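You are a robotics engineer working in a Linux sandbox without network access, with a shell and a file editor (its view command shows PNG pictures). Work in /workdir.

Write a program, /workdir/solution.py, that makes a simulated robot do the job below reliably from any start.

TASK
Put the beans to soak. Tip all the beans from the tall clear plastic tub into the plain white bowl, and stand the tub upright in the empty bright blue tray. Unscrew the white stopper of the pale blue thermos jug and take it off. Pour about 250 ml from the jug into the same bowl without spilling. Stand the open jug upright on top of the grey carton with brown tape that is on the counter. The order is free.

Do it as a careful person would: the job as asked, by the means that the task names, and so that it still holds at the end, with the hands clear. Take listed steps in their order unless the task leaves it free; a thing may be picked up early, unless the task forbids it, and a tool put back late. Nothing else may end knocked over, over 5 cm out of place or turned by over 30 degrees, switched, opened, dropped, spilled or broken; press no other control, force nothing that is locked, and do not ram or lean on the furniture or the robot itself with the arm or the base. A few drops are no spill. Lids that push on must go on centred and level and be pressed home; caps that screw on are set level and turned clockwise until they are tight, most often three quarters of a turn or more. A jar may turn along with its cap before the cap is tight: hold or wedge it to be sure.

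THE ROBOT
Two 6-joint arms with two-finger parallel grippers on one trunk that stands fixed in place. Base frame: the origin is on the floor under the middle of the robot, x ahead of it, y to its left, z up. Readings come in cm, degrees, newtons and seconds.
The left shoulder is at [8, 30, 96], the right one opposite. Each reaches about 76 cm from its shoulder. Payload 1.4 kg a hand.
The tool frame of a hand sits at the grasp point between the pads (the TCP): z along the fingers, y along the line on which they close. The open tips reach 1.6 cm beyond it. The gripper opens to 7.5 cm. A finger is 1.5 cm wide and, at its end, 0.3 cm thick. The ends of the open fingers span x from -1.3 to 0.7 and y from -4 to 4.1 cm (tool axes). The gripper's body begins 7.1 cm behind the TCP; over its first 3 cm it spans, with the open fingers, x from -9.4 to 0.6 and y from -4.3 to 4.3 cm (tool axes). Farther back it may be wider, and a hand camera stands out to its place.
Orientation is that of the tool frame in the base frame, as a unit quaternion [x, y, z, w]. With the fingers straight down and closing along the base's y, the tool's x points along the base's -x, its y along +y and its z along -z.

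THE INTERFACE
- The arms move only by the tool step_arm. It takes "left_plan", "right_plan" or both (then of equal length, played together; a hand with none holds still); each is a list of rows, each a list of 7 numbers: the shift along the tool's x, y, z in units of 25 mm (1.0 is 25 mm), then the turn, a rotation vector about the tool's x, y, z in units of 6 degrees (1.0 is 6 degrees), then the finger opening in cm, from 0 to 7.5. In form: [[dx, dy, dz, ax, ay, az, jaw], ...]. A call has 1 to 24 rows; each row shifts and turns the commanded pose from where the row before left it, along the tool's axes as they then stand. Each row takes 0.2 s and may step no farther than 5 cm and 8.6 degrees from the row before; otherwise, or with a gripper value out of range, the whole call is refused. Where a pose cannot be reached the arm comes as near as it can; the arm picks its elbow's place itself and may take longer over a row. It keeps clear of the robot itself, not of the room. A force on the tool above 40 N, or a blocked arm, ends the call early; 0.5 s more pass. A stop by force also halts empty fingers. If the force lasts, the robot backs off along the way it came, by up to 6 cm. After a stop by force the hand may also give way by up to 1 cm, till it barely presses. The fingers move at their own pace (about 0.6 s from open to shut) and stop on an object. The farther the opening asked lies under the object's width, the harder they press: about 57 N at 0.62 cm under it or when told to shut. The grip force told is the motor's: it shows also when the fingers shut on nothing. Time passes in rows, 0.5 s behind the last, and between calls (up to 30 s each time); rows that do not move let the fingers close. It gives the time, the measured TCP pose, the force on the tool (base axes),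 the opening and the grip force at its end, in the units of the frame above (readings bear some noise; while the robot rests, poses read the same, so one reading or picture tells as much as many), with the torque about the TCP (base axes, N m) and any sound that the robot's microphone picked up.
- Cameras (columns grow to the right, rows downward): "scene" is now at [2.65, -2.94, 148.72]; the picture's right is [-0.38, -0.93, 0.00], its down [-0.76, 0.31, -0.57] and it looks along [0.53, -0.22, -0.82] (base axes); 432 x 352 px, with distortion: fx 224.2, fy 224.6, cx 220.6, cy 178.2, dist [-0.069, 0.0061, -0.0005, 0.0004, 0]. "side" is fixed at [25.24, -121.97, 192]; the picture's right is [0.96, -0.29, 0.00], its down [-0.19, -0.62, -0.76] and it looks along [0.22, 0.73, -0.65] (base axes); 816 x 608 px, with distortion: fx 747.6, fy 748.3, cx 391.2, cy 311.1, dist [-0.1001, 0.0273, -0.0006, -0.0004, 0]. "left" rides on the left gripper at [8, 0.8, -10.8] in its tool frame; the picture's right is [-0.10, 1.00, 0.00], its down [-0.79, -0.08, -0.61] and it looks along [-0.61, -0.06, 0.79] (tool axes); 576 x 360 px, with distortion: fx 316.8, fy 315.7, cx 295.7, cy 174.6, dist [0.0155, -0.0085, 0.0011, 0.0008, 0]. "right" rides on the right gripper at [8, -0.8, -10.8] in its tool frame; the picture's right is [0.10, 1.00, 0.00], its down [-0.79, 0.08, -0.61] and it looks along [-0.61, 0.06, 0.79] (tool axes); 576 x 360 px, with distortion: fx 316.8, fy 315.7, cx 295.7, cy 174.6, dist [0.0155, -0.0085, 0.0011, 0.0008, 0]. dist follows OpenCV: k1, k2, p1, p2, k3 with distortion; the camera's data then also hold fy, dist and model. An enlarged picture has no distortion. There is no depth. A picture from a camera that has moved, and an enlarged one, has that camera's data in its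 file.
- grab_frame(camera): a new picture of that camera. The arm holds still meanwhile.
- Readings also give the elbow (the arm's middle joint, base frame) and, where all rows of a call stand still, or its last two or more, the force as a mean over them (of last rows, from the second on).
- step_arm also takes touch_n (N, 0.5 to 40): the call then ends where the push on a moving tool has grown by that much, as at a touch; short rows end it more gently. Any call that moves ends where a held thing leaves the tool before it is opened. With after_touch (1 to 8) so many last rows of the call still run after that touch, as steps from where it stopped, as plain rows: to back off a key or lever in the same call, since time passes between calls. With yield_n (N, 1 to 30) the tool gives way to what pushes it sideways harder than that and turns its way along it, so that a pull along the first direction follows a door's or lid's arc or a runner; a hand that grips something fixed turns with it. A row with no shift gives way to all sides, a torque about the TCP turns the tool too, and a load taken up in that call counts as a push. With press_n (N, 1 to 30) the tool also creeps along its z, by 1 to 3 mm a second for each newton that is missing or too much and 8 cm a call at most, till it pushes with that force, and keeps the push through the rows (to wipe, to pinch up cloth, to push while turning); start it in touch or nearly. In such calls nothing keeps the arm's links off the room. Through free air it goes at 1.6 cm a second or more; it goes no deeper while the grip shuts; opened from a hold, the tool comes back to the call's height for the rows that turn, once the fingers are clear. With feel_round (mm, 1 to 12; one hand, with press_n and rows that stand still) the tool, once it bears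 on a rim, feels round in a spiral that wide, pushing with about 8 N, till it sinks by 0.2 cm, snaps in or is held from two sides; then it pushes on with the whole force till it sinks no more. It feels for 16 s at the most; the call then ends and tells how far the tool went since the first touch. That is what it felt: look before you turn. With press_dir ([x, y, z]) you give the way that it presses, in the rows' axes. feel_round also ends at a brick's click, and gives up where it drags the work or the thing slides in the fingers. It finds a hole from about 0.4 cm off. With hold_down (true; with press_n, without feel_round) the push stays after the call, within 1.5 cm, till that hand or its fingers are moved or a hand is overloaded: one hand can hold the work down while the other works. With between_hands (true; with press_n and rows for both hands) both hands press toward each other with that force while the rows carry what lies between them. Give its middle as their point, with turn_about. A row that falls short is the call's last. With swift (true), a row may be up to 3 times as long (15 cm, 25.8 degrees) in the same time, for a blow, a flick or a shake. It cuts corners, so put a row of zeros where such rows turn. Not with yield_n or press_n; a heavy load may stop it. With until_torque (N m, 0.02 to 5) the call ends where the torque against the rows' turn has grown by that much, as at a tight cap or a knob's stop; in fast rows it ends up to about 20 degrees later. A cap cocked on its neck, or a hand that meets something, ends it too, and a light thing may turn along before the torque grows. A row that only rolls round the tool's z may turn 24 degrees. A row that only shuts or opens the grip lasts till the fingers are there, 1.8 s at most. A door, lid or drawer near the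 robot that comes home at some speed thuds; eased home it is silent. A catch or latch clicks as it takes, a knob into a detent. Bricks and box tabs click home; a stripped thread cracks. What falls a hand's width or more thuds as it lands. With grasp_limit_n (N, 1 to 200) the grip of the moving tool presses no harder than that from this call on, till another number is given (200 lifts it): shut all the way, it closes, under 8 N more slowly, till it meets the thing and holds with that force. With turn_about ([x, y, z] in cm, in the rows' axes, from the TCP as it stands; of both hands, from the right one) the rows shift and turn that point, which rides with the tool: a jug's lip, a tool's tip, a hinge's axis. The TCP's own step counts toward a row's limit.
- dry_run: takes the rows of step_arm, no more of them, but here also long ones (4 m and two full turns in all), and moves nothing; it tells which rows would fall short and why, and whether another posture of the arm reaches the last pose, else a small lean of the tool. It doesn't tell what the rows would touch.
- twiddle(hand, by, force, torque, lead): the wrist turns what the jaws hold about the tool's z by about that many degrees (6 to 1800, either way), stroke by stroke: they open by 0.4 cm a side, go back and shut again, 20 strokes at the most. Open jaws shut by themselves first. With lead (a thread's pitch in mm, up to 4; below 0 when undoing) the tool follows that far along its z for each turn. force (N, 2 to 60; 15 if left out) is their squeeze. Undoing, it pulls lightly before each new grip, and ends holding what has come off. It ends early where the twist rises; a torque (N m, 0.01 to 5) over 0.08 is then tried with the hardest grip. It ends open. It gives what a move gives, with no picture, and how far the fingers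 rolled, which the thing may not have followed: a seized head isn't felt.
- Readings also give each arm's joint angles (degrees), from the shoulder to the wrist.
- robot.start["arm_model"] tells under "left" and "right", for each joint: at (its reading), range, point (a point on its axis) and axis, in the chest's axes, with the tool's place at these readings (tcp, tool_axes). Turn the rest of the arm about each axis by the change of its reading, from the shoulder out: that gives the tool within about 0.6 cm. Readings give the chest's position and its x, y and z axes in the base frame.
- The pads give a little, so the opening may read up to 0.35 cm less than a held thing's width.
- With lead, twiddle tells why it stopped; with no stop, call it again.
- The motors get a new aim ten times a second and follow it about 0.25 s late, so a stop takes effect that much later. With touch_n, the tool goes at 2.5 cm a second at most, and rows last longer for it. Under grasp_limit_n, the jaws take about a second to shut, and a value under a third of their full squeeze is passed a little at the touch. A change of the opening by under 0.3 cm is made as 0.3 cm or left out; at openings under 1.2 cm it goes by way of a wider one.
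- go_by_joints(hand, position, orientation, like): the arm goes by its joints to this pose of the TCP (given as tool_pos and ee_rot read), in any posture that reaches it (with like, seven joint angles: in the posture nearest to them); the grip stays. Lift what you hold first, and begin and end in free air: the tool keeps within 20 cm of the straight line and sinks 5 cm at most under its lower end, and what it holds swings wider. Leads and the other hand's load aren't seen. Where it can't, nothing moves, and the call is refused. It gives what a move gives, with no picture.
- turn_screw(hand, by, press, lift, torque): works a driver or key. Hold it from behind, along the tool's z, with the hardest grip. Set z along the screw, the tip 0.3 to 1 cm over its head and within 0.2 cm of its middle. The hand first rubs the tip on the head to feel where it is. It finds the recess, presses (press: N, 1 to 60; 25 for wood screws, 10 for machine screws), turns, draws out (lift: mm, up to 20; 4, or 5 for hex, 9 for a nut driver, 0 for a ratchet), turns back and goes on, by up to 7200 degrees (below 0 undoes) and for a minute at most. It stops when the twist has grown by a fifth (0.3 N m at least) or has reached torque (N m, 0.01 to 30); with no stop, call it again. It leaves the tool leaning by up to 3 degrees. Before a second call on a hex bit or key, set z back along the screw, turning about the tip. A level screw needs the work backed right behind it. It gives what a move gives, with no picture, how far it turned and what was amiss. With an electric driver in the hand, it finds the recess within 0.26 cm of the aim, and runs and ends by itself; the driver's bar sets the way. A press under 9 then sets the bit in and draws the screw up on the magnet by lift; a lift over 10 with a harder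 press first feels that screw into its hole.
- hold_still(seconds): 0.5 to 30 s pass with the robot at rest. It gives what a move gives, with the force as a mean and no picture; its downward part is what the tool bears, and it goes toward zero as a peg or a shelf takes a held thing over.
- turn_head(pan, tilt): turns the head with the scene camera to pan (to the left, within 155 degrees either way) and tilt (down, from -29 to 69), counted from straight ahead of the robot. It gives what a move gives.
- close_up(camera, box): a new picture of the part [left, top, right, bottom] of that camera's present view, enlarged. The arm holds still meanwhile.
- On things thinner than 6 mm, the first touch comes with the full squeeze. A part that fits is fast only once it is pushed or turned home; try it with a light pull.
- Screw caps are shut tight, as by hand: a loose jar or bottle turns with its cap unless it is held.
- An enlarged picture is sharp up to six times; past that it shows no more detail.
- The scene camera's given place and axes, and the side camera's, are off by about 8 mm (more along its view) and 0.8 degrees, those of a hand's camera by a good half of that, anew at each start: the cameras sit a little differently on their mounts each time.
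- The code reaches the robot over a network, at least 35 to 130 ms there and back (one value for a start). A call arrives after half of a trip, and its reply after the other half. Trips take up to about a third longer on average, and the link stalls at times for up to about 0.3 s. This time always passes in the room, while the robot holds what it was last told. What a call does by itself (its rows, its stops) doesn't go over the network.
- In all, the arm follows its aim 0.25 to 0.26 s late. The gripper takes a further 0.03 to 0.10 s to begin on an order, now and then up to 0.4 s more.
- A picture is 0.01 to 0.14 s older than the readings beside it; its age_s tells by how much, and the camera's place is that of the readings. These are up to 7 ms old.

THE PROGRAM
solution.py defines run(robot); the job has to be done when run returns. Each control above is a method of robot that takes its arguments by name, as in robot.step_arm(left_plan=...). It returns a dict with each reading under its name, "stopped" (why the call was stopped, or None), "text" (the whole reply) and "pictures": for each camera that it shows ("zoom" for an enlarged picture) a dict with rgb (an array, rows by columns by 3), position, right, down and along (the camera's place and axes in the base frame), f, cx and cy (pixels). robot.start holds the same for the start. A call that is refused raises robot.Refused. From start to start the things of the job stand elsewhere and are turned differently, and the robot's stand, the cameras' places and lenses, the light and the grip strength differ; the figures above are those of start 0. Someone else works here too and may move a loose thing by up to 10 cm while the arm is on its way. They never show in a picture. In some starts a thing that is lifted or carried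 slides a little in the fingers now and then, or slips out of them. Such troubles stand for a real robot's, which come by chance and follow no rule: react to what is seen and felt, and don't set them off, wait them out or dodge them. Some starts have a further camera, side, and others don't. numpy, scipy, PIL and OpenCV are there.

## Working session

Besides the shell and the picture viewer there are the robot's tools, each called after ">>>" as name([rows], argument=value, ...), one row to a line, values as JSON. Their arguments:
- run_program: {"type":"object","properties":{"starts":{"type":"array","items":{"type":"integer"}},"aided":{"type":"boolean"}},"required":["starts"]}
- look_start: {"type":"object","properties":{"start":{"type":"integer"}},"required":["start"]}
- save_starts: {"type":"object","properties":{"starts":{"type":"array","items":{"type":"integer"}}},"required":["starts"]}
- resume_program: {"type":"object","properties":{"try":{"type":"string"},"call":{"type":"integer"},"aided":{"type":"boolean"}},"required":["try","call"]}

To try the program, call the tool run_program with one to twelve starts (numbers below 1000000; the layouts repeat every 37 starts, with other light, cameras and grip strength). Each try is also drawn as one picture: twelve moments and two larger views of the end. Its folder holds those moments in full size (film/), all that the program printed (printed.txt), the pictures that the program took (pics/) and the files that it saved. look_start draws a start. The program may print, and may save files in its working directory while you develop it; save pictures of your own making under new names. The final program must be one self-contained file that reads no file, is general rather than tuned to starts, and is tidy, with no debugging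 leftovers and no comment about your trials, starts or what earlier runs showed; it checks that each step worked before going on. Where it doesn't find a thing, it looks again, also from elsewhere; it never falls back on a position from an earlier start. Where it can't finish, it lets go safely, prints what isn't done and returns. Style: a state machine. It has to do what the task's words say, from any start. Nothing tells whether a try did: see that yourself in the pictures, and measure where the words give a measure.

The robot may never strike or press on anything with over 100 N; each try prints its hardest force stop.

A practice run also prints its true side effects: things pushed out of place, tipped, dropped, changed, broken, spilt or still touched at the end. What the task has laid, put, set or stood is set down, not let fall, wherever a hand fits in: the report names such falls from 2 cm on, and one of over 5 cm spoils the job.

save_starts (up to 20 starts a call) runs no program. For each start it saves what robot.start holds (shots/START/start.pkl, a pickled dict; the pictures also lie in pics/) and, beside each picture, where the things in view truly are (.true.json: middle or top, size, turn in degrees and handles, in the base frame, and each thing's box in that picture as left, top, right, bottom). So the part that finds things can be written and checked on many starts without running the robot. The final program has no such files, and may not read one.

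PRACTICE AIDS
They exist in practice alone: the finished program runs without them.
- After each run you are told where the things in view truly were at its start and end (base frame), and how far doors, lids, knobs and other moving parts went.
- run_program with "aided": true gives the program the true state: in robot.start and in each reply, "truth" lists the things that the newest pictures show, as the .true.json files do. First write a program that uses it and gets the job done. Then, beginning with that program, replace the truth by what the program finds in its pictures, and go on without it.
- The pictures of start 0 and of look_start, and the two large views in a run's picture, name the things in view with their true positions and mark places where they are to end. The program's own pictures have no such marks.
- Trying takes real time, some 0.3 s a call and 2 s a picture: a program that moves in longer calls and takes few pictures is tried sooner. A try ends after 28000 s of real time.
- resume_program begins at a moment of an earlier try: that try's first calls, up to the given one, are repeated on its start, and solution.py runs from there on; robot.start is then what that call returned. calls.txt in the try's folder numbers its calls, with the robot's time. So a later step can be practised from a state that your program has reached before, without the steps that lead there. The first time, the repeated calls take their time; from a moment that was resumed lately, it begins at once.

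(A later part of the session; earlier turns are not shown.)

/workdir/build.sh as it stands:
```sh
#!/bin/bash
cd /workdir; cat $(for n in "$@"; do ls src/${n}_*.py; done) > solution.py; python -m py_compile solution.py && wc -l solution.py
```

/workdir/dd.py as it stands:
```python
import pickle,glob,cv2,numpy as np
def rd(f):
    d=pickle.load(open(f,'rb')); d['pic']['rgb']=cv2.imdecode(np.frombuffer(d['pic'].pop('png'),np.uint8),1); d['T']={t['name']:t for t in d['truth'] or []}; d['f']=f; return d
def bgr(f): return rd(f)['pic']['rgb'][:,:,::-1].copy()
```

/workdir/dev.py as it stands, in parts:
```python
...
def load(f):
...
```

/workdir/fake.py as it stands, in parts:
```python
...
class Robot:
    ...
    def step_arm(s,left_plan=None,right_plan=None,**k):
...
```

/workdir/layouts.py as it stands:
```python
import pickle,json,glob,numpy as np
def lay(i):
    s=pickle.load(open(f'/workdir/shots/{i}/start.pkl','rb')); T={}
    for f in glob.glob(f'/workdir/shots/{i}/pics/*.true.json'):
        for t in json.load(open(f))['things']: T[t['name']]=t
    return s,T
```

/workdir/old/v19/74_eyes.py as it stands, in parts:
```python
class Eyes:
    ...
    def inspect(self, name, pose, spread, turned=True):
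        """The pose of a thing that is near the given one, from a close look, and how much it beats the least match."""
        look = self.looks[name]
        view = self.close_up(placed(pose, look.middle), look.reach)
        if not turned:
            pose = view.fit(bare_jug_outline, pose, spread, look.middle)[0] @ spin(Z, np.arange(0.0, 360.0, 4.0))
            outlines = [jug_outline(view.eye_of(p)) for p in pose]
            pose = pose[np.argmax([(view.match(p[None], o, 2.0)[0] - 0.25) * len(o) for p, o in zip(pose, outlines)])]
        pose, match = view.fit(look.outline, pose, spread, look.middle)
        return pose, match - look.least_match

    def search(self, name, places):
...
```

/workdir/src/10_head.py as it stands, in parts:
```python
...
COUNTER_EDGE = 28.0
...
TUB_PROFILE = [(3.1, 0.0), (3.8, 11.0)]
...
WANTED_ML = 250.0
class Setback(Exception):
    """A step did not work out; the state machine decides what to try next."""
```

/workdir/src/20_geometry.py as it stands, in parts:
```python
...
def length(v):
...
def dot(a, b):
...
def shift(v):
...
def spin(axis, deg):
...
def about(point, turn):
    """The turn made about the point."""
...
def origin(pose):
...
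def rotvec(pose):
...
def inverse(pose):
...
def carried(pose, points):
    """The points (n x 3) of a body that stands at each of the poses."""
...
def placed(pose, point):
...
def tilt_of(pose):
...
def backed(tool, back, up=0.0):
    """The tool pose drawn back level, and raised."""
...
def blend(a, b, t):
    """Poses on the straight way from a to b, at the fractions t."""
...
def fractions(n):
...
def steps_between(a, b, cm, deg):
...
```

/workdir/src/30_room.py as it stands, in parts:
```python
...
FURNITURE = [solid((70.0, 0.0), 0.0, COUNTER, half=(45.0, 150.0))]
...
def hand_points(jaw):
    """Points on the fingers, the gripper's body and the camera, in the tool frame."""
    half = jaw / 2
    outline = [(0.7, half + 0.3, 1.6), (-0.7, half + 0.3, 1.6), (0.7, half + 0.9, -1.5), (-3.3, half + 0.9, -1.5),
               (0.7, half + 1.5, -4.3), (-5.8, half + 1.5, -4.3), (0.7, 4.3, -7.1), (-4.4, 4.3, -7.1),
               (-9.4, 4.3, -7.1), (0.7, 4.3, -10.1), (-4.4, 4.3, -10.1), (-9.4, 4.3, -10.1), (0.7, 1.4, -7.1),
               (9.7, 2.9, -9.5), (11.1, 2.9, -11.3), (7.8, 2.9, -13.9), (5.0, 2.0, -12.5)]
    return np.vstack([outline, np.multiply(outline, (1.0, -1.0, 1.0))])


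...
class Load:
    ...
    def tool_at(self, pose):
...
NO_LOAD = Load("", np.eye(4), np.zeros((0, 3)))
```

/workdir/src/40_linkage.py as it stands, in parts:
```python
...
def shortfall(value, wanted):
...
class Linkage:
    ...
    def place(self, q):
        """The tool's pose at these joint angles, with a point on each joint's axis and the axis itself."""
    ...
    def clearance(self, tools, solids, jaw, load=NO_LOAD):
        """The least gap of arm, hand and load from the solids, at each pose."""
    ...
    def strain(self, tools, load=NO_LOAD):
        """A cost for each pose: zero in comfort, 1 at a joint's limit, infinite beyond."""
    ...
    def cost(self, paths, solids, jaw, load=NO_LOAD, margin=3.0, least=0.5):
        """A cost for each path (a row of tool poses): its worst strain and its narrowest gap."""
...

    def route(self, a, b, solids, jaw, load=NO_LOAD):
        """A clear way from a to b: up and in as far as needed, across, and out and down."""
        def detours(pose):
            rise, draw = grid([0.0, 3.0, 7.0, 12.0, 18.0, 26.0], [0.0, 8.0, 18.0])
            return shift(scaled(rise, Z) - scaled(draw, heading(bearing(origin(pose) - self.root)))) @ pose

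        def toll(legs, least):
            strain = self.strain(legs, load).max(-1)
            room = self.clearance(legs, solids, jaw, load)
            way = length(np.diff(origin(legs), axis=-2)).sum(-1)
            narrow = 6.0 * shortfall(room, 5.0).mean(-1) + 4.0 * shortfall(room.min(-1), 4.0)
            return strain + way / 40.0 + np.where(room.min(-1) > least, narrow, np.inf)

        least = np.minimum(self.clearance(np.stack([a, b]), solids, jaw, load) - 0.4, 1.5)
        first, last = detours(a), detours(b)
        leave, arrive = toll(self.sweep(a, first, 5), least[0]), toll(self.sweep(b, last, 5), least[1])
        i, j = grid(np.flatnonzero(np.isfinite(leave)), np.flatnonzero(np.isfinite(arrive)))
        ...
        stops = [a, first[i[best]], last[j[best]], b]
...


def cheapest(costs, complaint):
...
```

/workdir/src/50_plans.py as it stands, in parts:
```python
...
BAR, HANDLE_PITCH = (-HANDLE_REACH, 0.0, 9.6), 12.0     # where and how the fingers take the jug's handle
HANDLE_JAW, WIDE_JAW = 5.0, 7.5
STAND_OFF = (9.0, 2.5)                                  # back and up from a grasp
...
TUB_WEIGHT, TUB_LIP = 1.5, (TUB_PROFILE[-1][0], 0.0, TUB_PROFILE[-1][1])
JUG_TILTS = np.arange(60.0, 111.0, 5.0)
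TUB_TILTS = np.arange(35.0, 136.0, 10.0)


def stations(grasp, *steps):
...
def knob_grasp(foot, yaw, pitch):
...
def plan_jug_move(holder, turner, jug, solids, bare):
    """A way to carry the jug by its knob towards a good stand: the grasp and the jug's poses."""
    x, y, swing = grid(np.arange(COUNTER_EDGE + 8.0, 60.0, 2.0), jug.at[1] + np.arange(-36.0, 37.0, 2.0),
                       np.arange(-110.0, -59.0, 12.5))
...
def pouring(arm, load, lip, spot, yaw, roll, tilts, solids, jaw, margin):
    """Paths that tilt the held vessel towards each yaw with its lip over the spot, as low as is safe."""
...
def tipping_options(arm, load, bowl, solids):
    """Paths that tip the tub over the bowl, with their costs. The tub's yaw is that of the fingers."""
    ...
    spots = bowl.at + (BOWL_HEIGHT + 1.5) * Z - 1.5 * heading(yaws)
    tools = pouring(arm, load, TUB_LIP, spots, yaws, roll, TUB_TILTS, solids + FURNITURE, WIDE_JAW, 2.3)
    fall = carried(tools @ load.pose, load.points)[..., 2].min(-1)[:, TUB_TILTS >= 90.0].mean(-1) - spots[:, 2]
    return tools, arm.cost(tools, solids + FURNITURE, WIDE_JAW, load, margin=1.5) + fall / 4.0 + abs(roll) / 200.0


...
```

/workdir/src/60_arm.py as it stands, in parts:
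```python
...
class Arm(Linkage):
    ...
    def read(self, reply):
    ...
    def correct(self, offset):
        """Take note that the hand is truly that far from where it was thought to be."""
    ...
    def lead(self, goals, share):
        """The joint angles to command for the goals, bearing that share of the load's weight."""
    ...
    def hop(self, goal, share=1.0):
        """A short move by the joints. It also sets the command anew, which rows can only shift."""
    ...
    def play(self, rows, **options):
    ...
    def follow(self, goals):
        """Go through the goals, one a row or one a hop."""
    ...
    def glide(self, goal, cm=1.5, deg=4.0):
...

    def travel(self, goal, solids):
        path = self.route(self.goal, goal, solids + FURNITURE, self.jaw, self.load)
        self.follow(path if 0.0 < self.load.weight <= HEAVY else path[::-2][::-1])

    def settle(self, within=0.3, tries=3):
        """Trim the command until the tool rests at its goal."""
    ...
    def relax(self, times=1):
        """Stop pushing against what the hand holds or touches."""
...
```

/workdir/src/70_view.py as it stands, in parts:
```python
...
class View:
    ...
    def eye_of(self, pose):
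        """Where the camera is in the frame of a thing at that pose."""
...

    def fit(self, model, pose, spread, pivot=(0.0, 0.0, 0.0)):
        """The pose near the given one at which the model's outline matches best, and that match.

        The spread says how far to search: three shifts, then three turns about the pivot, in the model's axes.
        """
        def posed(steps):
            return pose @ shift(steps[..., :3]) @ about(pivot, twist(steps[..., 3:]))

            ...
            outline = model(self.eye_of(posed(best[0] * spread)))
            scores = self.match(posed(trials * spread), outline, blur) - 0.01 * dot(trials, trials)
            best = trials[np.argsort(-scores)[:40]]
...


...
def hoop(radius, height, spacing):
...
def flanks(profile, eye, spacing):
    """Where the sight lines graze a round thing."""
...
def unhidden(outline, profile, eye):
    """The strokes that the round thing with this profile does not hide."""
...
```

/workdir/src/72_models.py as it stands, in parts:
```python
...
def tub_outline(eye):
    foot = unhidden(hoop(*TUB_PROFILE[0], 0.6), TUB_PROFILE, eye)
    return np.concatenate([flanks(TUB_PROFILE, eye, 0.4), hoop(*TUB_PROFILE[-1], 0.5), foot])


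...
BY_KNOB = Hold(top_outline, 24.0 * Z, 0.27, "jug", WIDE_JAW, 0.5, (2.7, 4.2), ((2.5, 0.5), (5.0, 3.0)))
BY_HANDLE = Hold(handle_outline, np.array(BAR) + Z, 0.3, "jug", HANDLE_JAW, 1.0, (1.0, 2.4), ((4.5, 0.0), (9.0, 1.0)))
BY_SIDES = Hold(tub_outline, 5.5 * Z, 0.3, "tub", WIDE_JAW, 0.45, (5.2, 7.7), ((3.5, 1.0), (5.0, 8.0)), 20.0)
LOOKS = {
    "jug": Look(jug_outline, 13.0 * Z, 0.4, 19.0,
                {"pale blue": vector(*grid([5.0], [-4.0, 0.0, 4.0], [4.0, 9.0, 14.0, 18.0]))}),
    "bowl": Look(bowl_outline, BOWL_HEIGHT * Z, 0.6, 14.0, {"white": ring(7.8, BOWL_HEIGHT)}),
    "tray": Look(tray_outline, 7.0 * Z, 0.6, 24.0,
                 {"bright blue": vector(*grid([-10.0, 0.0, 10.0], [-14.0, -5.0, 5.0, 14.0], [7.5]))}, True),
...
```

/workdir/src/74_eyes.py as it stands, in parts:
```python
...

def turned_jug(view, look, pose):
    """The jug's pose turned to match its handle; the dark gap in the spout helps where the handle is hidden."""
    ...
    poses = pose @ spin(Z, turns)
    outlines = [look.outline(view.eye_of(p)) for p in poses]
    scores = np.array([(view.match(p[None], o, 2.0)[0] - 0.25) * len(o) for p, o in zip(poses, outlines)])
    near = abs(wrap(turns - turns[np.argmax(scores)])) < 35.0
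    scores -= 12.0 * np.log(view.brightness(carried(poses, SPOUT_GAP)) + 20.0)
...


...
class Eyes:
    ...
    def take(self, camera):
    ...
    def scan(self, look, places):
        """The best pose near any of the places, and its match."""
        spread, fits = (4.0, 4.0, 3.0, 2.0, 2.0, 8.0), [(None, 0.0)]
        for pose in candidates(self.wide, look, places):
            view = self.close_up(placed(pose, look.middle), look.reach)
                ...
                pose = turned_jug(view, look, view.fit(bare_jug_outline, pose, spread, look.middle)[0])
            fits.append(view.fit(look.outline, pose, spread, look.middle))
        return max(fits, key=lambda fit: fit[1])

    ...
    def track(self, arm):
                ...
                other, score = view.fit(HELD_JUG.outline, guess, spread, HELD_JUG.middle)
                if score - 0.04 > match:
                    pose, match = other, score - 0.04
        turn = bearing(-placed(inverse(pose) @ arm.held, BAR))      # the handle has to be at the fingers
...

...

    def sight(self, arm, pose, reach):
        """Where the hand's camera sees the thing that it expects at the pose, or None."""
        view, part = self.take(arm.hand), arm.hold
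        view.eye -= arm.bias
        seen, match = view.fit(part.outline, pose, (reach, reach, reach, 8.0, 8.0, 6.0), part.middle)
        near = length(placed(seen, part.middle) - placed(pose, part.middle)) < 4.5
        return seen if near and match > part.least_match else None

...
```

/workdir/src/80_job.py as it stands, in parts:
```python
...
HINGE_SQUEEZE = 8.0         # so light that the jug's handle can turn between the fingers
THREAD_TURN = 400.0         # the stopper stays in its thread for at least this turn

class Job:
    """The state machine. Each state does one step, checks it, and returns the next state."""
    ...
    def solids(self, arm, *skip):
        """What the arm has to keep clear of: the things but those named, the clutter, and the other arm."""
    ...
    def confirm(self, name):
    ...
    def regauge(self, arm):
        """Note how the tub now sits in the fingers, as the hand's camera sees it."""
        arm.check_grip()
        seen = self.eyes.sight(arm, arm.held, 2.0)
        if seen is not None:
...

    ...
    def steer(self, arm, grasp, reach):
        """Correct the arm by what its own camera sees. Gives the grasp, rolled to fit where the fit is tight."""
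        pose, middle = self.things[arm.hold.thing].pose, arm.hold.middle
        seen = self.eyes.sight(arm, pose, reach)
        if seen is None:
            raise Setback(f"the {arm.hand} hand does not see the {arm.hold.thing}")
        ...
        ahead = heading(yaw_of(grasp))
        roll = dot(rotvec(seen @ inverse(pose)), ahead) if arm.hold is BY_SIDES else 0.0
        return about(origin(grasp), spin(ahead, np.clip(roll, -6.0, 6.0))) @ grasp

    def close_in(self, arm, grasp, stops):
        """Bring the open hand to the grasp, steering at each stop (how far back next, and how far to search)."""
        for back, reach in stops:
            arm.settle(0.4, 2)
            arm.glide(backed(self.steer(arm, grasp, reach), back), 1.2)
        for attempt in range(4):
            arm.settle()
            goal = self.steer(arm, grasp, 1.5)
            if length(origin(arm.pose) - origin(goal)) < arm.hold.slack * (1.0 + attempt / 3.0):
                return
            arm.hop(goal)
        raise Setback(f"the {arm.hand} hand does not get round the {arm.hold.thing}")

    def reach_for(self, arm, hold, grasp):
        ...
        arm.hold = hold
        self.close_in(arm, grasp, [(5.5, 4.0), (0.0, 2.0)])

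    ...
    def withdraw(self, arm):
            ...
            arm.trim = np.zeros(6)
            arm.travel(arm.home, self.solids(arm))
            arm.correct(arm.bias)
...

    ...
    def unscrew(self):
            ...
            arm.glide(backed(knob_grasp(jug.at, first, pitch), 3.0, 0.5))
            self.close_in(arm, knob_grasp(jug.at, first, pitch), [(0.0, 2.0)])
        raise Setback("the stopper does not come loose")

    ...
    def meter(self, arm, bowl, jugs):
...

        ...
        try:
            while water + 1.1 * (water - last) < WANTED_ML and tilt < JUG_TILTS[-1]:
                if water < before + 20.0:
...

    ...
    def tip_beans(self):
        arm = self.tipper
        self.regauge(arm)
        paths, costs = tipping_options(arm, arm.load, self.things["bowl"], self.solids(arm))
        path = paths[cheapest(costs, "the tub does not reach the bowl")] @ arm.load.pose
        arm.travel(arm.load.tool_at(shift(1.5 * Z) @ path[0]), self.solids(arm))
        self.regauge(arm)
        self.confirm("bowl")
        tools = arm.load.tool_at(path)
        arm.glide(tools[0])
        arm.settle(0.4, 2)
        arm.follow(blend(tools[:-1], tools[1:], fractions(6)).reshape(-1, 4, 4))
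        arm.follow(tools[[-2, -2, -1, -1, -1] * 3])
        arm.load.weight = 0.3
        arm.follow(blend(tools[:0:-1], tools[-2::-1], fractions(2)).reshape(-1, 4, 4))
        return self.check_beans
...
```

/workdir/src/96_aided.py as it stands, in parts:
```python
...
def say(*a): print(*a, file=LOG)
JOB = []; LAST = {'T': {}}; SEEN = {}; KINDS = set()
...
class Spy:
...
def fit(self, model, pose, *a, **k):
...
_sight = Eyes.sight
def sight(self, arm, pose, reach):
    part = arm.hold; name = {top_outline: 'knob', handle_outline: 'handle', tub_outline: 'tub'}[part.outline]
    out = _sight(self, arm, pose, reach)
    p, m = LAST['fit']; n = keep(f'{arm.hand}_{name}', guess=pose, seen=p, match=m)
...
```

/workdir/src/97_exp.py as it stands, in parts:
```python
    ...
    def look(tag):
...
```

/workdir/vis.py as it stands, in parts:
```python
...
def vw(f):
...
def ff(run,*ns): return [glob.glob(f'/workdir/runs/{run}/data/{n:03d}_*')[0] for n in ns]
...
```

```bash
cd /workdir; python - <<'E'
import re
def sub(f,a,b):
    p=[x for x in __import__('glob').glob(f'src/{f}_*.py')][0]; s=open(p).read(); assert s.count(a)==1,(f,a,s.count(a)); open(p,'w').write(s.replace(a,b))
# hand
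sub(30,'''               (9.7, 2.9, -9.5), (11.1, 2.9, -11.3), (7.8, 2.9, -13.9), (5.0, 2.0, -12.5)]''',
 '''               (-8.0, half + 2.8, -4.4), (9.7, 2.9, -9.5), (11.1, 2.9, -11.3), (7.8, 2.9, -13.9), (5.0, 2.0, -12.5)]''')
# route
sub(40,'''    def route(self, a, b, solids, jaw, load=NO_LOAD):
        """A clear way from a to b: up and in as far as needed, across, and out and down."""''',
'''    def route(self, a, b, solids, jaw, load=NO_LOAD, risk=np.inf):
        """A way from a to b: up and in as far as needed, across, and out and down.

        The risk is the cost of passing a joint's limit or of coming too near a thing.
        """''')
sub(40,'''            strain = self.strain(legs, load).max(-1)
            room = self.clearance(legs, solids, jaw, load)
            way = length(np.diff(origin(legs), axis=-2)).sum(-1)
            narrow = 6.0 * shortfall(room, 5.0).mean(-1) + 4.0 * shortfall(room.min(-1), 4.0)
            return strain + way / 40.0 + np.where(room.min(-1) > least, narrow, np.inf)''',
'''            strain = np.minimum(self.strain(legs, load), risk)
            room = self.clearance(legs, solids, jaw, load)
            way = length(np.diff(origin(legs), axis=-2)).sum(-1)
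            narrow = 6.0 * shortfall(room, 5.0).mean(-1) + 4.0 * shortfall(room.min(-1), 4.0)
            narrow += np.where(room.min(-1) > least, 0.0, 3.0 * risk)
            return strain.max(-1) + 0.5 * strain.mean(-1) + way / 40.0 + narrow''')
sub(60,'''    def travel(self, goal, solids):
        path = self.route(self.goal, goal, solids + FURNITURE, self.jaw, self.load)''',
'''    def travel(self, goal, solids, risk=np.inf):
        path = self.route(self.goal, goal, solids + FURNITURE, self.jaw, self.load, risk)''')
sub(80,'''            arm.travel(arm.home, self.solids(arm))''','''            arm.travel(arm.home, self.solids(arm), risk=10.0)''')
# plans
sub(50,'HANDLE_JAW, WIDE_JAW = 5.0, 7.5','HANDLE_JAW, WIDE_JAW = 4.0, 7.5')
sub(50,'np.arange(COUNTER_EDGE + 8.0, 60.0, 2.0)','np.arange(COUNTER_EDGE + 10.0, 60.0, 2.0)')
sub(50,'''TUB_TILTS = np.arange(35.0, 136.0, 10.0)
''','''TUB_TILTS = np.arange(35.0, 136.0, 10.0)
TUB_RETURN = shift(3.0 * Z)                             # the tub turns back higher up, as it may have slid
''')
sub(50,'''    tools = pouring(arm, load, TUB_LIP, spots, yaws, roll, TUB_TILTS, solids + FURNITURE, WIDE_JAW, 2.3)
    fall = carried(tools @ load.pose, load.points)[..., 2].min(-1)[:, TUB_TILTS >= 90.0].mean(-1) - spots[:, 2]
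    return tools, arm.cost(tools, solids + FURNITURE, WIDE_JAW, load, margin=1.5) + fall / 4.0 + abs(roll) / 200.0''',
'''    margins = np.interp(TUB_TILTS, (55.0, 95.0), (5.0, 2.7))
    tools = pouring(arm, load, TUB_LIP, spots, yaws, roll, TUB_TILTS, solids + FURNITURE, WIDE_JAW, margins)
    fall = carried(tools @ load.pose, load.points)[..., 2].min(-1)[:, TUB_TILTS >= 90.0].mean(-1) - spots[:, 2]
    costs = arm.cost(np.concatenate([tools, TUB_RETURN @ tools], 1), solids + FURNITURE, WIDE_JAW, load, margin=1.5)
    return tools, costs + fall / 4.0 + abs(roll) / 200.0''')
# view
sub(70,'''    def fit(self, model, pose, spread, pivot=(0.0, 0.0, 0.0)):''','''    def fit(self, model, pose, spread, pivot=(0.0, 0.0, 0.0), doubt=0.01):''')
sub(70,'''        The spread says how far to search: three shifts, then three turns about the pivot, in the model's axes.
''','''        The spread says how far to search: three shifts, then three turns about the pivot, in the model's axes.
        The doubt is how much better a pose has to match that lies a whole spread away.
''')
sub(70,'''- 0.01 * dot(trials, trials)''','''- dot(doubt, trials ** 2)''')
sub(72,'''    foot = unhidden(hoop(*TUB_PROFILE[0], 0.6), TUB_PROFILE, eye)
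    return np.concatenate([flanks(TUB_PROFILE, eye, 0.4), hoop(*TUB_PROFILE[-1], 0.5), foot])''',
'''    ends = np.concatenate([hoop(*TUB_PROFILE[0], 0.6), hoop(*TUB_PROFILE[-1], 0.3)])
    return np.concatenate([flanks(TUB_PROFILE, eye, 0.4), unhidden(ends, TUB_PROFILE, eye)])''')
sub(72,'((3.5, 1.0), (5.0, 8.0)), 20.0)','((3.5, 1.0), (5.0, 8.0)), 45.0)')
# eyes
sub(74,'''        spread, fits = (4.0, 4.0, 3.0, 2.0, 2.0, 8.0), [(None, 0.0)]
''','''        spread, fits = (4.0, 4.0, 3.0, 2.0, 2.0, 8.0), [(-np.inf, None, 0.0)]
''')
sub(74,'''            fits.append(view.fit(look.outline, pose, spread, look.middle))
        return max(fits, key=lambda fit: fit[1])''','''            pose, match = view.fit(look.outline, pose, spread, look.middle)
            fits.append((evidence(look, view.eye_of(pose), match), pose, match))
        return max(fits, key=lambda fit: fit[0])[1:]''')
sub(74,'''def turned_jug(view''','''def evidence(look, eye, match):
    """How much speaks for a match: it counts for more where more of the outline is in sight."""
    return (match - 0.25) * len(look.outline(eye))


def turned_jug(view''')
sub(74,'''    outlines = [look.outline(view.eye_of(p)) for p in poses]
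    scores = np.array([(view.match(p[None], o, 2.0)[0] - 0.25) * len(o) for p, o in zip(poses, outlines)])
''','''    eyes = [view.eye_of(p) for p in poses]
    scores = np.array([evidence(look, e, view.match(p[None], look.outline(e), 2.0)[0]) for p, e in zip(poses, eyes)])
''')
sub(74,'''                if score - 0.04 > match:
                    pose, match = other, score - 0.04''','''                if score - 0.12 > match:
                    pose, match = other, score - 0.12''')
sub(74,'''    def sight(self, arm, pose, reach):
        """Where the hand's camera sees the thing that it expects at the pose, or None."""
        view, part = self.take(arm.hand), arm.hold
        view.eye -= arm.bias
        seen, match = view.fit(part.outline, pose, (reach, reach, reach, 8.0, 8.0, 6.0), part.middle)
        near = length(placed(seen, part.middle) - placed(pose, part.middle)) < 4.5
        return seen if near and match > part.least_match else None''',
'''    def sight(self, arm, pose, spread, doubt):
        """Where the hand's camera sees the thing that it expects at the pose, or None."""
        view, part = self.take(arm.hand), arm.hold
        view.eye -= arm.bias
        seen, match = view.fit(part.outline, pose, spread, part.middle, doubt)
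        return seen if match > part.least_match else None''')
# job
sub(80,'''        seen = self.eyes.sight(arm, arm.held, 2.0)''','''        seen = self.eyes.sight(arm, arm.held, (2.0, 1.5, 2.5, 6.0, 22.0, 0.0), 0.025)''')
sub(80,'''        seen = self.eyes.sight(arm, pose, reach)
''','''        seen = self.eyes.sight(arm, pose, (reach,) * 3 + (8.0, 8.0, 6.0), [0.013 * reach ** 2] * 3 + [0.03] * 3)
''')
sub(80,'''        roll = dot(rotvec(seen @ inverse(pose)), ahead) if arm.hold is BY_SIDES else 0.0
        return about(origin(grasp), spin(ahead, np.clip(roll, -6.0, 6.0))) @ grasp''',
'''        roll = 0.0 if arm.hold is BY_KNOB else dot(rotvec(seen @ inverse(pose)), ahead)
        return about(origin(grasp), spin(ahead, np.clip(roll, -7.0, 7.0))) @ grasp''')
sub(80,'''    def close_in(self, arm, grasp, stops):
        """Bring the open hand to the grasp, steering at each stop (how far back next, and how far to search)."""
        for back, reach in stops:
            arm.settle(0.4, 2)
            arm.glide(backed(self.steer(arm, grasp, reach), back), 1.2)
        for attempt in range(4):
            arm.settle()
            goal = self.steer(arm, grasp, 1.5)
            if length(origin(arm.pose) - origin(goal)) < arm.hold.slack * (1.0 + attempt / 3.0):
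                return
            arm.hop(goal)
''','''    def close_in(self, arm, grasp):
        """Bring the open hand the last bit to the grasp. A thing that keeps receding is being pushed."""
        arm.settle(0.4, 2)
        arm.glide(self.steer(arm, grasp, 2.5), 1.2)
        bias = arm.bias
        for attempt in range(4):
            arm.settle()
            goal = self.steer(arm, grasp, 1.5)
            if length(origin(arm.pose) - origin(goal)) < arm.hold.slack * (1.0 + attempt / 3.0):
                return
            if length(arm.bias - bias) > 2.5:
                break
            arm.hop(goal)
''')
sub(80,'''        self.close_in(arm, grasp, [(5.5, 4.0), (0.0, 2.0)])''','''        arm.settle(0.4, 2)
        arm.glide(backed(self.steer(arm, grasp, 3.0), 5.5), 1.2)
        arm.correct(0.4 * arm.bias)                     # a look from afar is not wholly trusted
        self.close_in(arm, grasp)''')
sub(80,'''knob_grasp(jug.at, first, pitch), [(0.0, 2.0)])''','''knob_grasp(jug.at, first, pitch))''')
sub(80,'''            while water + 1.1 * (water - last) < WANTED_ML and''','''            while water + 0.5 * (water - last) + AFTERFLOW_ML < WANTED_ML and''')
sub(80,'''THREAD_TURN = 400.0 ''','''AFTERFLOW_ML = 25.0         # what still runs while the jug is tilted back
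THREAD_TURN = 400.0 ''')
sub(80,'''        self.regauge(arm)
        paths, costs = tipping_options(arm, arm.load, self.things["bowl"], self.solids(arm))
        path = paths[cheapest(costs, "the tub does not reach the bowl")] @ arm.load.pose
        arm.travel(arm.load.tool_at(shift(1.5 * Z) @ path[0]), self.solids(arm))
        self.regauge(arm)
        self.confirm("bowl")
        tools = arm.load.tool_at(path)
        arm.glide(tools[0])
        arm.settle(0.4, 2)
''','''        for loyalty in (0.0, 0.02):
            self.regauge(arm)
            paths, costs = tipping_options(arm, arm.load, self.things["bowl"], self.solids(arm))
            costs += loyalty * length(rotvec(inverse(arm.pose) @ paths[:, 0]))
            tools = paths[cheapest(costs, "the tub does not reach the bowl")]
            arm.travel(tools[0], self.solids(arm))
        self.confirm("bowl")
        arm.settle(0.4, 2)
''')
sub(80,'''        arm.follow(blend(tools[:0:-1], tools[-2::-1], fractions(2)).reshape(-1, 4, 4))''',
'''        arm.glide(TUB_RETURN @ tools[-1])
        arm.follow(TUB_RETURN @ blend(tools[:0:-1], tools[-2::-1], fractions(2)).reshape(-1, 4, 4))''')
sub(96,'''def sight(self, arm, pose, reach):''','''def sight(self, arm, pose, *a):''')
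sub(96,'''_sight(self, arm, pose, reach)''','''_sight(self, arm, pose, *a)''')
E
cat > /tmp/a.py <<'E'
import glob,re,numpy as np
big=[]
for run in sorted(glob.glob('runs/0[23]0_*')):
    s=''
    for l in open(run+'/log.txt'):
        if l.startswith('=='): s=l.split()[1]
        m=re.match(r' \[(\d+) \d+\] (\w) (follow|glide|travel) at .*? err \[(.*?)\] \[(.*?)\] W (\S+)',l)
        if m and float(m[6])<4:
            e=np.linalg.norm(np.array(m[4].split(),float)); r=np.linalg.norm(np.array(m[5].split(),float))
            if e>2.6 or r>8: print(run[5:],s,m[1],m[3],round(e,1),round(r))
E
python /tmp/a.py; cat fake.py | head -60
```

```text
020_start0 unscrew 300 follow 2.6 5
020_start0 unscrew 315 follow 2.6 5
020_start14 unscrew 314 follow 4.0 6
020_start14 unscrew 329 follow 4.3 7
020_start2 unscrew 122 follow 2.9 4
020_start2 unscrew 137 follow 2.9 4
020_start3 unscrew 276 follow 2.8 4
020_start3 unscrew 293 follow 2.8 4
020_start5 unscrew 234 glide 4.2 5
020_start5 unscrew 257 glide 3.7 4
020_start7 unscrew 224 glide 2.7 3
020_start7 unscrew 248 glide 4.0 5
030_start84 let_go 103 glide 3.0 6
030_start84 let_go 103 travel 3.0 6
030_start84 let_go 105 travel 3.0 6
030_start84 let_go 107 travel 3.0 6
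030_start84 let_go 109 travel 3.0 6
030_start84 let_go 111 travel 3.0 5
030_start84 let_go 113 travel 3.0 5
030_start84 let_go 115 travel 3.0 5
030_start84 let_go 117 travel 3.0 6
030_start84 let_go 119 travel 3.0 6
030_start84 let_go 121 travel 3.0 6
030_start87 unscrew 207 follow 2.9 5
030_start87 unscrew 226 follow 2.8 5
030_start91 tip_beans 744 follow 13.0 59
030_start91 check_beans 745 travel 28.3 17
"""kinematic stand-in robot for catching plain bugs"""
import sys,os,numpy as np,pickle
from layouts import lay
os.makedirs('/tmp/fk/'+sys.argv[1],exist_ok=True); os.chdir('/tmp/fk/'+sys.argv[1])
exec(open('/workdir/solution.py').read())
class Robot:
    class Refused(Exception): pass
    def __init__(s,i):
        s.start,s.T=lay(i); s.t=0; s.p={}
        for h in('left','right'):
            T=shift(s.start[h+'_tool_pos']); T[:3,:3]=Rotation.from_quat(s.start[h+'_ee_rot']).as_matrix(); s.p[h]=T
        s.j={'left':7.5,'right':7.5}
    def rep(s):
        r=dict(t=s.t,stopped=None,truth=list(s.T.values()))
        for h,T in s.p.items():
            a=JOB[0].arms[h=='right']; T=a.goal
            r.update({h+'_tool_pos':(origin(T)+a.bias).tolist(),h+'_ee_rot':Rotation.from_matrix(T[:3,:3]).as_quat().tolist(),h+'_opening':s.j[h],h+'_wrist_force':[0,0,0],h+'_finger_force':0.})
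        return r
    def step_arm(s,left_plan=None,right_plan=None,**k):
        h='left' if left_plan else 'right'; rows=left_plan or right_plan; assert len(rows)<=24
        for r in rows:
            assert np.linalg.norm(r[:3])<=2 and np.linalg.norm(r[3:6])<=8.6/6; s.t+=.2; s.j[h]=r[6]
        s.t+=.6; return s.rep()
    def go_by_joints(s,hand,position,orientation,like):
        s.t+=.9; s.pend=hand; r=s.rep(); f=sys._getframe(2); T=f.f_locals['goal']; a=f.f_locals['self']
        r.update({hand+'_tool_pos':(origin(T)+a.bias).tolist(),hand+'_ee_rot':Rotation.from_matrix(T[:3,:3]).as_quat().tolist()}); return r
    def turn_head(s,pan,tilt): return s.rep()
    def hold_still(s,seconds): s.t+=seconds; return s.rep()
    def grab_frame(s,camera): return dict(pictures={camera:s.start['pictures'][camera]},truth=list(s.T.values()))
    def close_up(s,camera,box): return dict(pictures={'zoom':s.start['pictures'][camera]},truth=list(s.T.values()))
r=Robot(int(sys.argv[1])); TH=things_from(r.T)
def ffit(self,model,pose,*a,**k):
    LAST['fit']=(pose,.9); return pose,.9
View.fit=ffit
NAME=lambda look:look.outline.__name__[:-8].split('_')[-1]
Eyes.search=lambda self,look,places:(JOB[0].things.get(NAME(look)) or TH[NAME(look)]).pose
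Eyes.scan=lambda self,look,places:(None,0.)
Arm.check_grip=lambda s:None; Arm.laden=property(lambda s:bool(s.load.name)); BY_KNOB.openings=(-1,9); Job.tub_in_tray=lambda s:within(s.things['tray'],TRAY_FLOOR,s.things['tub'].at)
def face(self,p): self.glance()
_chart=Eyes.chart
def chart(self,things):
    _chart(self,things); k=r.T.get('kettle switch'); k=np.array(k.get('centre',k.get('top'))) if k else np.array([61.6,-60,0])
    self.clutter=[solid((k[0]+11,k[1]+1.9),85,107,10.), solid((60,k[1]-35),85,107,1.,(30,5))]
Eyes.chart=chart; Eyes.bare=lambda self,at,r:np.ones(len(at),bool)
Eyes.is_open=lambda self,j:'stopper' in JOB[0].things
W=[0]
def wi(self,b): W[0]=max(W[0],(tilt_of(JOB[0].holder.held)-89)*30); return W[0]
Eyes.water_in=wi; Eyes.beans_in_tub=lambda s,t:False; Eyes.beans_in_bowl=lambda s,t:True
Job.stopper_rise=lambda s,a:3. if s.unscrewed>560 else 0.
Job.pinch_knob=lambda s,a:a.set_jaw(0.)
keep=lambda *a,**k:0
t0=time.time(); run(r); print(sys.argv[1],JOB[0].holder.hand,'sim %.0f calls %d cpu %.0f'%(r.t,LAST['n'],time.time()-t0),JOB[0].visits[JOB[0].turn_jug])
```

```bash
cd /workdir; cat > ed.py <<'E'
import glob
def sub(f,a,b):
    p=glob.glob(f'/workdir/src/{f}_*.py')[0]; s=open(p).read(); assert s.count(a)==1,(f,a,s.count(a)); open(p,'w').write(s.replace(a,b))
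E
python - <<'E'
from ed import sub
sub(60,'''    def play(self, rows, **options):
        for first in range(0, len(rows), 24):
            self.read(self.robot.step_arm(**{f"{self.hand}_plan": rows[first:first + 24]}, **options))
''','''    def play(self, commands, **options):
        """One call of step_arm, with a row for each of the commanded poses."""
        steps = inverse(np.stack([self.command, *commands[:-1]])) @ np.stack(commands)
        rows = np.column_stack([origin(steps) / 2.5, rotvec(steps) / 6.0, np.full(len(steps), self.jaw)])
        self.command = commands[-1]
        self.read(self.robot.step_arm(**{f"{self.hand}_plan": rows.round(6).tolist()}, **options))
''')
sub(60,'''        rows = []
        for target in self.place(self.lead(np.asarray(goals), 1.0))[0]:
            for pose in blend(self.command, target, fractions(steps_between(self.command, target, 4.8, 8.4))):
                step = inverse(self.command) @ pose
                rows.append([float(v) for v in (*origin(step) / 2.5, *rotvec(step) / 6.0, self.jaw)])
                self.command = pose
        self.goal = goals[-1]
        self.play(rows)
''','''        commands = [self.command]
        for target in self.place(self.lead(np.asarray(goals), 1.0))[0]:
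            commands.extend(blend(commands[-1], target, fractions(steps_between(commands[-1], target, 4.8, 8.4))))
        self.goal = goals[-1]
        for first in range(1, len(commands), 24):
            self.play(commands[first:first + 24])
            if steps_between(self.pose, self.command, 8.0, 18.0) > 1:
                self.relax()
                raise Setback(f"the {self.hand} arm does not follow its command")
''')
sub(60,'''self.play([[0.0] * 6 + [jaw]] * 3, grasp''','''self.play([self.command] * 3, grasp''')
E
sed -i 's/a=JOB\[0\].arms\[h==.right.\]; T=a.goal/a=JOB[0].arms[h=="right"]; T=a.goal if a.load.weight>4 or s.fin else a.command/; s/s.start,s.T=lay(i); s.t=0/s.fin=0; s.start,s.T=lay(i); s.t=0/' fake.py
./build.sh 10 20 30 40 50 60 70 72 74 80 95 96; time (seq 0 36 | xargs -P 2 -n1 python fake.py 2>&1 | grep -v "bowl holds" | tr '\n' ';')
cat > /tmp/a.py <<'E'
exec(open('vis.py').read())
import re
# head matches for the tub with the new outline, and in-hand pivots
out=[]
for f in sorted(glob.glob('runs/030_*/data/*zoom_tub*')):
    d,v=vw(f)
    if d['model']!='tub_outline': continue
    p,m=v.fit(tub_outline,d['guess'],(4,4,3,2,2,8),5.5*Z); T={t['name']:t for t in d['truth']}
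    if 'bean tub' in T: out.append((round(d['match'],2),round(m,2),round(length(origin(p)[:2]-np.array(T['bean tub']['centre'][:2])),1)))
print(sorted(out,key=lambda x:x[1]))
E
python /tmp/a.py
```

```text
1997 solution.py
pour_water: only 224 ml are in the bowl;1 left sim 356 calls 312 cpu 3 1;pour_water: only 224 ml are in the bowl;0 right sim 473 calls 432 cpu 4 3;pour_water: only 224 ml are in the bowl;2 left sim 339 calls 298 cpu 3 1;pour_water: only 224 ml are in the bowl;3 left sim 428 calls 387 cpu 4 3;pour_water: only 224 ml are in the bowl;4 left sim 347 calls 301 cpu 3 1;pour_water: only 224 ml are in the bowl;5 left sim 345 calls 304 cpu 3 1;pour_water: only 224 ml are in the bowl;6 left sim 405 calls 368 cpu 3 2;pour_water: only 224 ml are in the bowl;7 left sim 391 calls 352 cpu 3 2;pour_water: only 224 ml are in the bowl;8 right sim 395 calls 349 cpu 4 2;pour_water: only 224 ml are in the bowl;9 left sim 403 calls 364 cpu 3 2;pour_water: only 224 ml are in the bowl;10 left sim 402 calls 363 cpu 3 2;pour_water: only 224 ml are in the bowl;11 left sim 354 calls 310 cpu 3 1;pour_water: only 224 ml are in the bowl;12 left sim 395 calls 355 cpu 3 2;pour_water: only 224 ml are in the bowl;13 left sim 401 calls 357 cpu 3 2;pour_water: only 224 ml are in the bowl;15 left sim 450 calls 418 cpu 4 3;pour_water: only 224 ml are in the bowl;14 left sim 448 calls 416 cpu 4 3;pour_water: only 224 ml are in the bowl;16 left sim 397 calls 357 cpu 3 2;pour_water: only 224 ml are in the bowl;17 left sim 450 calls 413 cpu 3 3;pour_water: only 224 ml are in the bowl;19 left sim 378 calls 339 cpu 3 2;pour_water: only 224 ml are in the bowl;18 left sim 406 calls 365 cpu 4 2;pour_water: only 224 ml are in the bowl;20 left sim 394 calls 354 cpu 4 2;pour_water: only 224 ml are in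 the bowl;21 left sim 485 calls 455 cpu 4 3;pour_water: only 224 ml are in the bowl;22 left sim 399 calls 361 cpu 3 2;pour_water: only 224 ml are in the bowl;23 left sim 396 calls 359 cpu 4 2;pour_water: only 224 ml are in the bowl;24 left sim 433 calls 398 cpu 4 3;pour_water: only 224 ml are in the bowl;25 left sim 448 calls 410 cpu 4 3;pour_water: only 224 ml are in the bowl;26 left sim 396 calls 360 cpu 3 2;pour_water: only 224 ml are in the bowl;27 left sim 454 calls 419 cpu 4 3;pour_water: only 224 ml are in the bowl;28 left sim 393 calls 355 cpu 4 2;pour_water: only 224 ml are in the bowl;29 left sim 345 calls 299 cpu 3 1;pour_water: only 224 ml are in the bowl;30 left sim 447 calls 410 cpu 4 3;pour_water: only 224 ml are in the bowl;31 left sim 398 calls 357 cpu 3 2;pour_water: only 224 ml are in the bowl;32 right sim 452 calls 415 cpu 4 3;pour_water: only 224 ml are in the bowl;33 left sim 444 calls 406 cpu 4 3;pour_water: only 224 ml are in the bowl;34 right sim 411 calls 371 cpu 3 2;pour_water: only 224 ml are in the bowl;35 left sim 395 calls 356 cpu 4 2;pour_water: only 224 ml are in the bowl;36 left sim 355 calls 311 cpu 3 1;[(0.11, 0.13, np.float64(45.7)), (0.18, 0.14, np.float64(49.0)), (0.18, 0.15, np.float64(48.7)), (0.18, 0.15, np.float64(48.6)), (0.19, 0.15, np.float64(48.9)), (0.18, 0.15, np.float64(48.8)), (0.2, 0.15, np.float64(47.9)), (0.18, 0.15, np.float64(47.8)), (0.14, 0.16, np.float64(17.0)), (0.18, 0.16, np.float64(48.9)), (0.1, 0.16, np.float64(44.9)), (0.12, 0.16, np.float64(45.2)), (0.1, 0.17, np.float64(45.2)), (0.18, 0.17, np.float64(49.4)), (0.18, 0.17, np.float64(48.8)), (0.19, 0.18, np.float64(47.2)), (0.17, 0.19, np.float64(45.4)), (0.11, 0.19, np.float64(45.0)), (0.09, 0.19, np.float64(3.9)), (0.22, 0.21, np.float64(9.2)), (0.31, 0.21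, np.float64(7.2)), (0.22, 0.22, np.float64(7.2)), (0.18, 0.22, np.float64(20.7)), (0.21, 0.22, np.float64(19.1)), (0.24, 0.22, np.float64(14.3)), (0.25, 0.22, np.float64(7.8)), (0.21, 0.22, np.float64(13.3)), (0.3, 0.23, np.float64(12.0)), (0.24, 0.23, np.float64(5.9)), (0.29, 0.24, np.float64(16.9)), (0.21, 0.24, np.float64(0.9)), (0.26, 0.24, np.float64(3.6)), (0.38, 0.24, np.float64(25.5)), (0.23, 0.24, np.float64(2.5)), (0.37, 0.24, np.float64(52.9)), (0.14, 0.24, np.float64(5.1)), (0.43, 0.24, np.float64(11.0)), (0.19, 0.24, np.float64(14.4)), (0.24, 0.24, np.float64(11.5)), (0.27, 0.25, np.float64(13.3)), (0.34, 0.25, np.float64(12.3)), (0.38, 0.25, np.float64(5.5)), (0.51, 0.25, np.float64(8.2)), (0.33, 0.26, np.float64(12.5)), (0.26, 0.26, np.float64(15.3)), (0.2, 0.26, np.float64(3.0)), (0.29, 0.27, np.float64(13.2)), (0.26, 0.27, np.float64(1.7)), (0.28, 0.27, np.float64(6.4)), (0.28, 0.27, np.float64(15.9)), (0.31, 0.28, np.float64(13.8)), (0.3, 0.28, np.float64(14.2)), (0.31, 0.28, np.float64(6.2)), (0.29, 0.28, np.float64(10.6)), (0.29, 0.29, np.float64(2.1)), (0.35, 0.29, np.float64(56.6)), (0.34, 0.29, np.float64(54.8)), (0.34, 0.29, np.float64(35.6)), (0.31, 0.3, np.float64(5.5)), (0.35, 0.3, np.float64(17.5)), (0.22, 0.3, np.float64(2.8)), (0.36, 0.3, np.float64(17.0)), (0.33, 0.3, np.float64(54.4)), (0.35, 0.3, np.float64(53.8)), (0.35, 0.3, np.float64(58.4)), (0.34, 0.3, np.float64(33.9)), (0.36, 0.3, np.float64(20.5)), (0.36, 0.31, np.float64(17.7)), (0.31, 0.31, np.float64(7.8)), (0.36, 0.31, np.float64(53.9)), (0.34, 0.31, np.float64(53.1)), (0.35, 0.31, np.float64(54.5)), (0.33, 0.31, np.float64(54.1)), (0.37, 0.31, np.float64(56.9)), (0.31, 0.31, np.float64(40.5)), (0.26, 0.31, np.float64(4.5)), (0.29, 0.31, np.float64(5.1)), (0.34, 0.32, np.float64(54.3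)), (0.34, 0.32, np.float64(54.0)), (0.35, 0.32, np.float64(55.0)), (0.37, 0.32, np.float64(45.7)), (0.36, 0.32, np.float64(23.4)), (0.35, 0.32, np.float64(6.7)), (0.38, 0.32, np.float64(15.6)), (0.38, 0.33, np.float64(21.0)), (0.33, 0.33, np.float64(58.5)), (0.34, 0.33, np.float64(55.1)), (0.38, 0.34, np.float64(26.8)), (0.4, 0.34, np.float64(41.7)), (0.37, 0.34, np.float64(48.3)), (0.39, 0.34, np.float64(28.5)), (0.4, 0.35, np.float64(17.2)), (0.4, 0.35, np.float64(55.6)), (0.41, 0.35, np.float64(54.0)), (0.41, 0.35, np.float64(21.6)), (0.41, 0.36, np.float64(17.3)), (0.41, 0.36, np.float64(55.0)), (0.41, 0.36, np.float64(54.6)), (0.41, 0.36, np.float64(54.1)), (0.4, 0.36, np.float64(54.3)), (0.4, 0.36, np.float64(14.0)), (0.38, 0.36, np.float64(41.0)), (0.3, 0.37, np.float64(3.7)), (0.41, 0.37, np.float64(17.8)), (0.4, 0.37, np.float64(53.3)), (0.38, 0.37, np.float64(5.5)), (0.42, 0.38, np.float64(17.2)), (0.42, 0.38, np.float64(6.6)), (0.4, 0.38, np.float64(55.2)), (0.4, 0.38, np.float64(50.8)), (0.31, 0.38, np.float64(1.3)), (0.34, 0.38, np.float64(2.9)), (0.38, 0.39, np.float64(53.9)), (0.29, 0.41, np.float64(3.2)), (0.44, 0.42, np.float64(55.8)), (0.45, 0.42, np.float64(4.9)), (0.48, 0.44, np.float64(39.6)), (0.49, 0.44, np.float64(54.6)), (0.45, 0.47, np.float64(4.7)), (0.53, 0.48, np.float64(64.9)), (0.61, 0.61, np.float64(5.6)), (0.59, 0.61, np.float64(0.8)), (0.6, 0.62, np.float64(0.7)), (0.63, 0.67, np.float64(0.6)), (0.64, 0.67, np.float64(0.6)), (0.68, 0.72, np.float64(4.9)), (0.69, 0.72, np.float64(3.6)), (0.74, 0.78, np.float64(3.8)), (0.85, 0.87, np.float64(1.0)), (0.85, 0.87, np.float64(0.9)), (0.84, 0.87, np.float64(1.0)), (0.85, 0.88, np.float64(2.3)), (0.87, 0.88, np.float64(2.2)), (0.87, 0.88, np.float64(2.3)), (0.87, 0.88, np.float64(1.6)), (0.85,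 0.88, np.float64(0.8)), (0.88, 0.89, np.float64(1.2)), (0.88, 0.89, np.float64(1.4)), (0.88, 0.89, np.float64(2.4)), (0.88, 0.89, np.float64(0.3)), (0.87, 0.89, np.float64(0.5)), (0.88, 0.89, np.float64(1.6)), (0.87, 0.9, np.float64(0.3)), (0.88, 0.9, np.float64(1.4)), (0.89, 0.9, np.float64(0.5)), (0.88, 0.9, np.float64(1.5)), (0.88, 0.9, np.float64(1.7)), (0.88, 0.9, np.float64(1.7)), (0.9, 0.91, np.float64(0.6)), (0.9, 0.91, np.float64(0.6)), (0.9, 0.91, np.float64(0.6)), (0.9, 0.91, np.float64(0.6)), (0.91, 0.91, np.float64(0.4)), (0.91, 0.92, np.float64(1.6)), (0.91, 0.92, np.float64(0.6)), (0.92, 0.92, np.float64(2.2)), (0.91, 0.92, np.float64(2.0)), (0.91, 0.92, np.float64(2.0)), (0.93, 0.92, np.float64(1.5)), (0.92, 0.92, np.float64(1.2)), (0.92, 0.92, np.float64(1.2)), (0.93, 0.92, np.float64(1.2)), (0.93, 0.92, np.float64(1.2)), (0.91, 0.93, np.float64(0.4)), (0.92, 0.93, np.float64(0.5)), (0.92, 0.93, np.float64(0.4)), (0.91, 0.93, np.float64(0.4)), (0.93, 0.93, np.float64(1.1)), (0.93, 0.93, np.float64(1.1)), (0.93, 0.93, np.float64(1.1)), (0.92, 0.93, np.float64(0.5)), (0.92, 0.93, np.float64(2.0)), (0.93, 0.93, np.float64(2.1)), (0.94, 0.93, np.float64(1.6)), (0.93, 0.94, np.float64(1.5)), (0.94, 0.94, np.float64(1.2)), (0.93, 0.94, np.float64(1.2)), (0.94, 0.94, np.float64(1.2)), (0.94, 0.94, np.float64(1.2)), (0.93, 0.94, np.float64(1.2)), (0.92, 0.94, np.float64(1.0)), (0.95, 0.94, np.float64(1.6)), (0.95, 0.94, np.float64(1.5)), (0.95, 0.95, np.float64(0.5)), (0.95, 0.95, np.float64(0.8)), (0.95, 0.95, np.float64(0.8)), (0.95, 0.96, np.float64(0.8)), (0.96, 0.96, np.float64(0.8)), (0.95, 0.96, np.float64(0.9)), (0.96, 0.96, np.float64(0.8)), (0.95, 0.96, np.float64(0.9))]
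real	1m19.130s
user	2m28.185s
sys	0m4.303s
```

```bash
cd /workdir; python - <<'E'
from ed import sub
sub(80,"if water < WANTED_ML - 25.0:","if water < WANTED_ML - AFTERFLOW_ML - 5.0:")
E
cat > /tmp/a.py <<'E'
exec(open('vis.py').read())
import re
for run in sorted(glob.glob('runs/030_*'))+['runs/020_start3','runs/020_start11','runs/020_start5']:
    L=open(run+'/log.txt').read().split('\n'); s=''; out=[]
    for l in L:
        if l.startswith('=='): s=l.split()[1]
        m=re.match(r'\s+#(\d+) sight tub',l)
        if m and s in('tip_beans','check_beans','place_tub'):
            d,v=vw(ff(run[5:],int(m[1]))[0]); T={t['name']:t for t in d['truth']}; h=d['tag'].split('_')[0]; a=d['arms'][h]
            if not out: first=a['load']
            g=a['pose']@first
            p,mm=v.fit(tub_outline,g,(2.0,1.5,2.5,6.,22.,0),5.5*Z,0.025)
            if 'bean tub' in T: out.append(f"{T['bean tub']['tilt']-tilt_of(g):+.0f}/{tilt_of(p)-tilt_of(g):+.0f} m{mm:.2f} e{length(placed(p,5.5*Z)-T['bean tub']['centre']):.1f}({length(placed(d['seen'],5.5*Z)-T['bean tub']['centre']):.1f})")
    if out: print(run[5:],' | '.join(out))
E
python /tmp/a.py
cat > src/97_exp.py <<'E'
def run(robot):
    job = Job(Spy(robot)); JOB.append(job); job.done.update(stopper=True, water=True, jug=True)
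    job.look_of = lambda name: LOOKS[name]
    try: job.run(); say('== end', LAST.get('n'), 't%.0f' % LAST.get('t', 0), job.done)
    except Exception:
        say(traceback.format_exc()); print(traceback.format_exc()[-300:])
E
./build.sh 10 20 30 40 50 60 70 72 74 80 95 96 97
```

```text
030_start106 +0/+3 m0.56 e0.5(0.5) | -2/-7 m0.50 e0.7(0.7) | +5/+5 m0.67 e0.9(0.9) | +8/+9 m0.58 e0.5(0.4)
030_start110 +0/+1 m0.60 e0.6(0.6) | -1/-1 m0.62 e0.3(0.3) | +2/+2 m0.62 e1.0(0.9) | +3/+5 m0.55 e1.0(0.9)
030_start80 +0/+4 m0.60 e0.7(0.4) | -7/-8 m0.68 e0.5(0.5) | +8/+7 m0.69 e1.0(1.0) | +6/+7 m0.66 e0.7(0.7)
030_start83 -0/+3 m0.59 e1.1(0.5)
030_start86 -0/+0 m0.58 e0.7(0.5) | -2/-2 m0.63 e1.1(1.2) | +6/+5 m0.68 e1.0(1.1) | +5/+8 m0.70 e1.1(1.1)
030_start87 +0/+3 m0.59 e0.4(0.5) | -4/-5 m0.60 e1.6(1.2) | +13/+12 m0.71 e0.6(0.6) | +14/+14 m0.62 e1.4(1.2)
030_start89 -0/+2 m0.62 e1.4(0.7) | -4/-7 m0.63 e1.5(0.6) | +12/+10 m0.65 e1.6(1.4) | +11/+12 m0.67 e1.3(1.2)
030_start90 -0/+11 m0.50 e1.3(0.5) | -1/-2 m0.62 e1.0(0.6) | +8/+7 m0.63 e0.6(0.5) | +4/+8 m0.69 e1.2(1.2)
030_start91 +0/+2 m0.56 e0.7(0.4) | -3/-0 m0.62 e0.8(0.6) | +18/+9 m0.44 e1.9(1.9) | +18/+10 m0.44 e2.0(1.9) | -26/-24 m0.52 e1.1(0.5) | +16/+5 m0.37 e1.8(0.7) | +29/+14 m0.42 e1.6(1.5)
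030_start92 +0/+4 m0.54 e0.6(0.8) | -3/-7 m0.55 e0.8(0.4) | +8/+11 m0.69 e0.8(0.9) | +9/+12 m0.63 e1.2(1.2)
030_start93 -0/+4 m0.60 e0.4(0.4) | -2/-6 m0.59 e1.0(0.8) | +8/+8 m0.66 e0.8(0.8) | +8/+8 m0.62 e0.5(0.5)
020_start3 +2/+2 m0.71 e1.8(1.8) | -14/-10 m0.58 e2.5(2.9)
020_start11 +0/+7 m0.56 e1.9(0.9) | -1/-3 m0.60 e0.9(0.9) | +10/+8 m0.60 e0.4(0.5) | +8/+12 m0.63 e1.6(1.5)
020_start5 +0/+4 m0.64 e1.8(1.8) | -7/-9 m0.58 e2.9(2.5) | +4/+3 m0.68 e2.4(2.4) | +8/+10 m0.68 e2.4(2.4)
2003 solution.py
```

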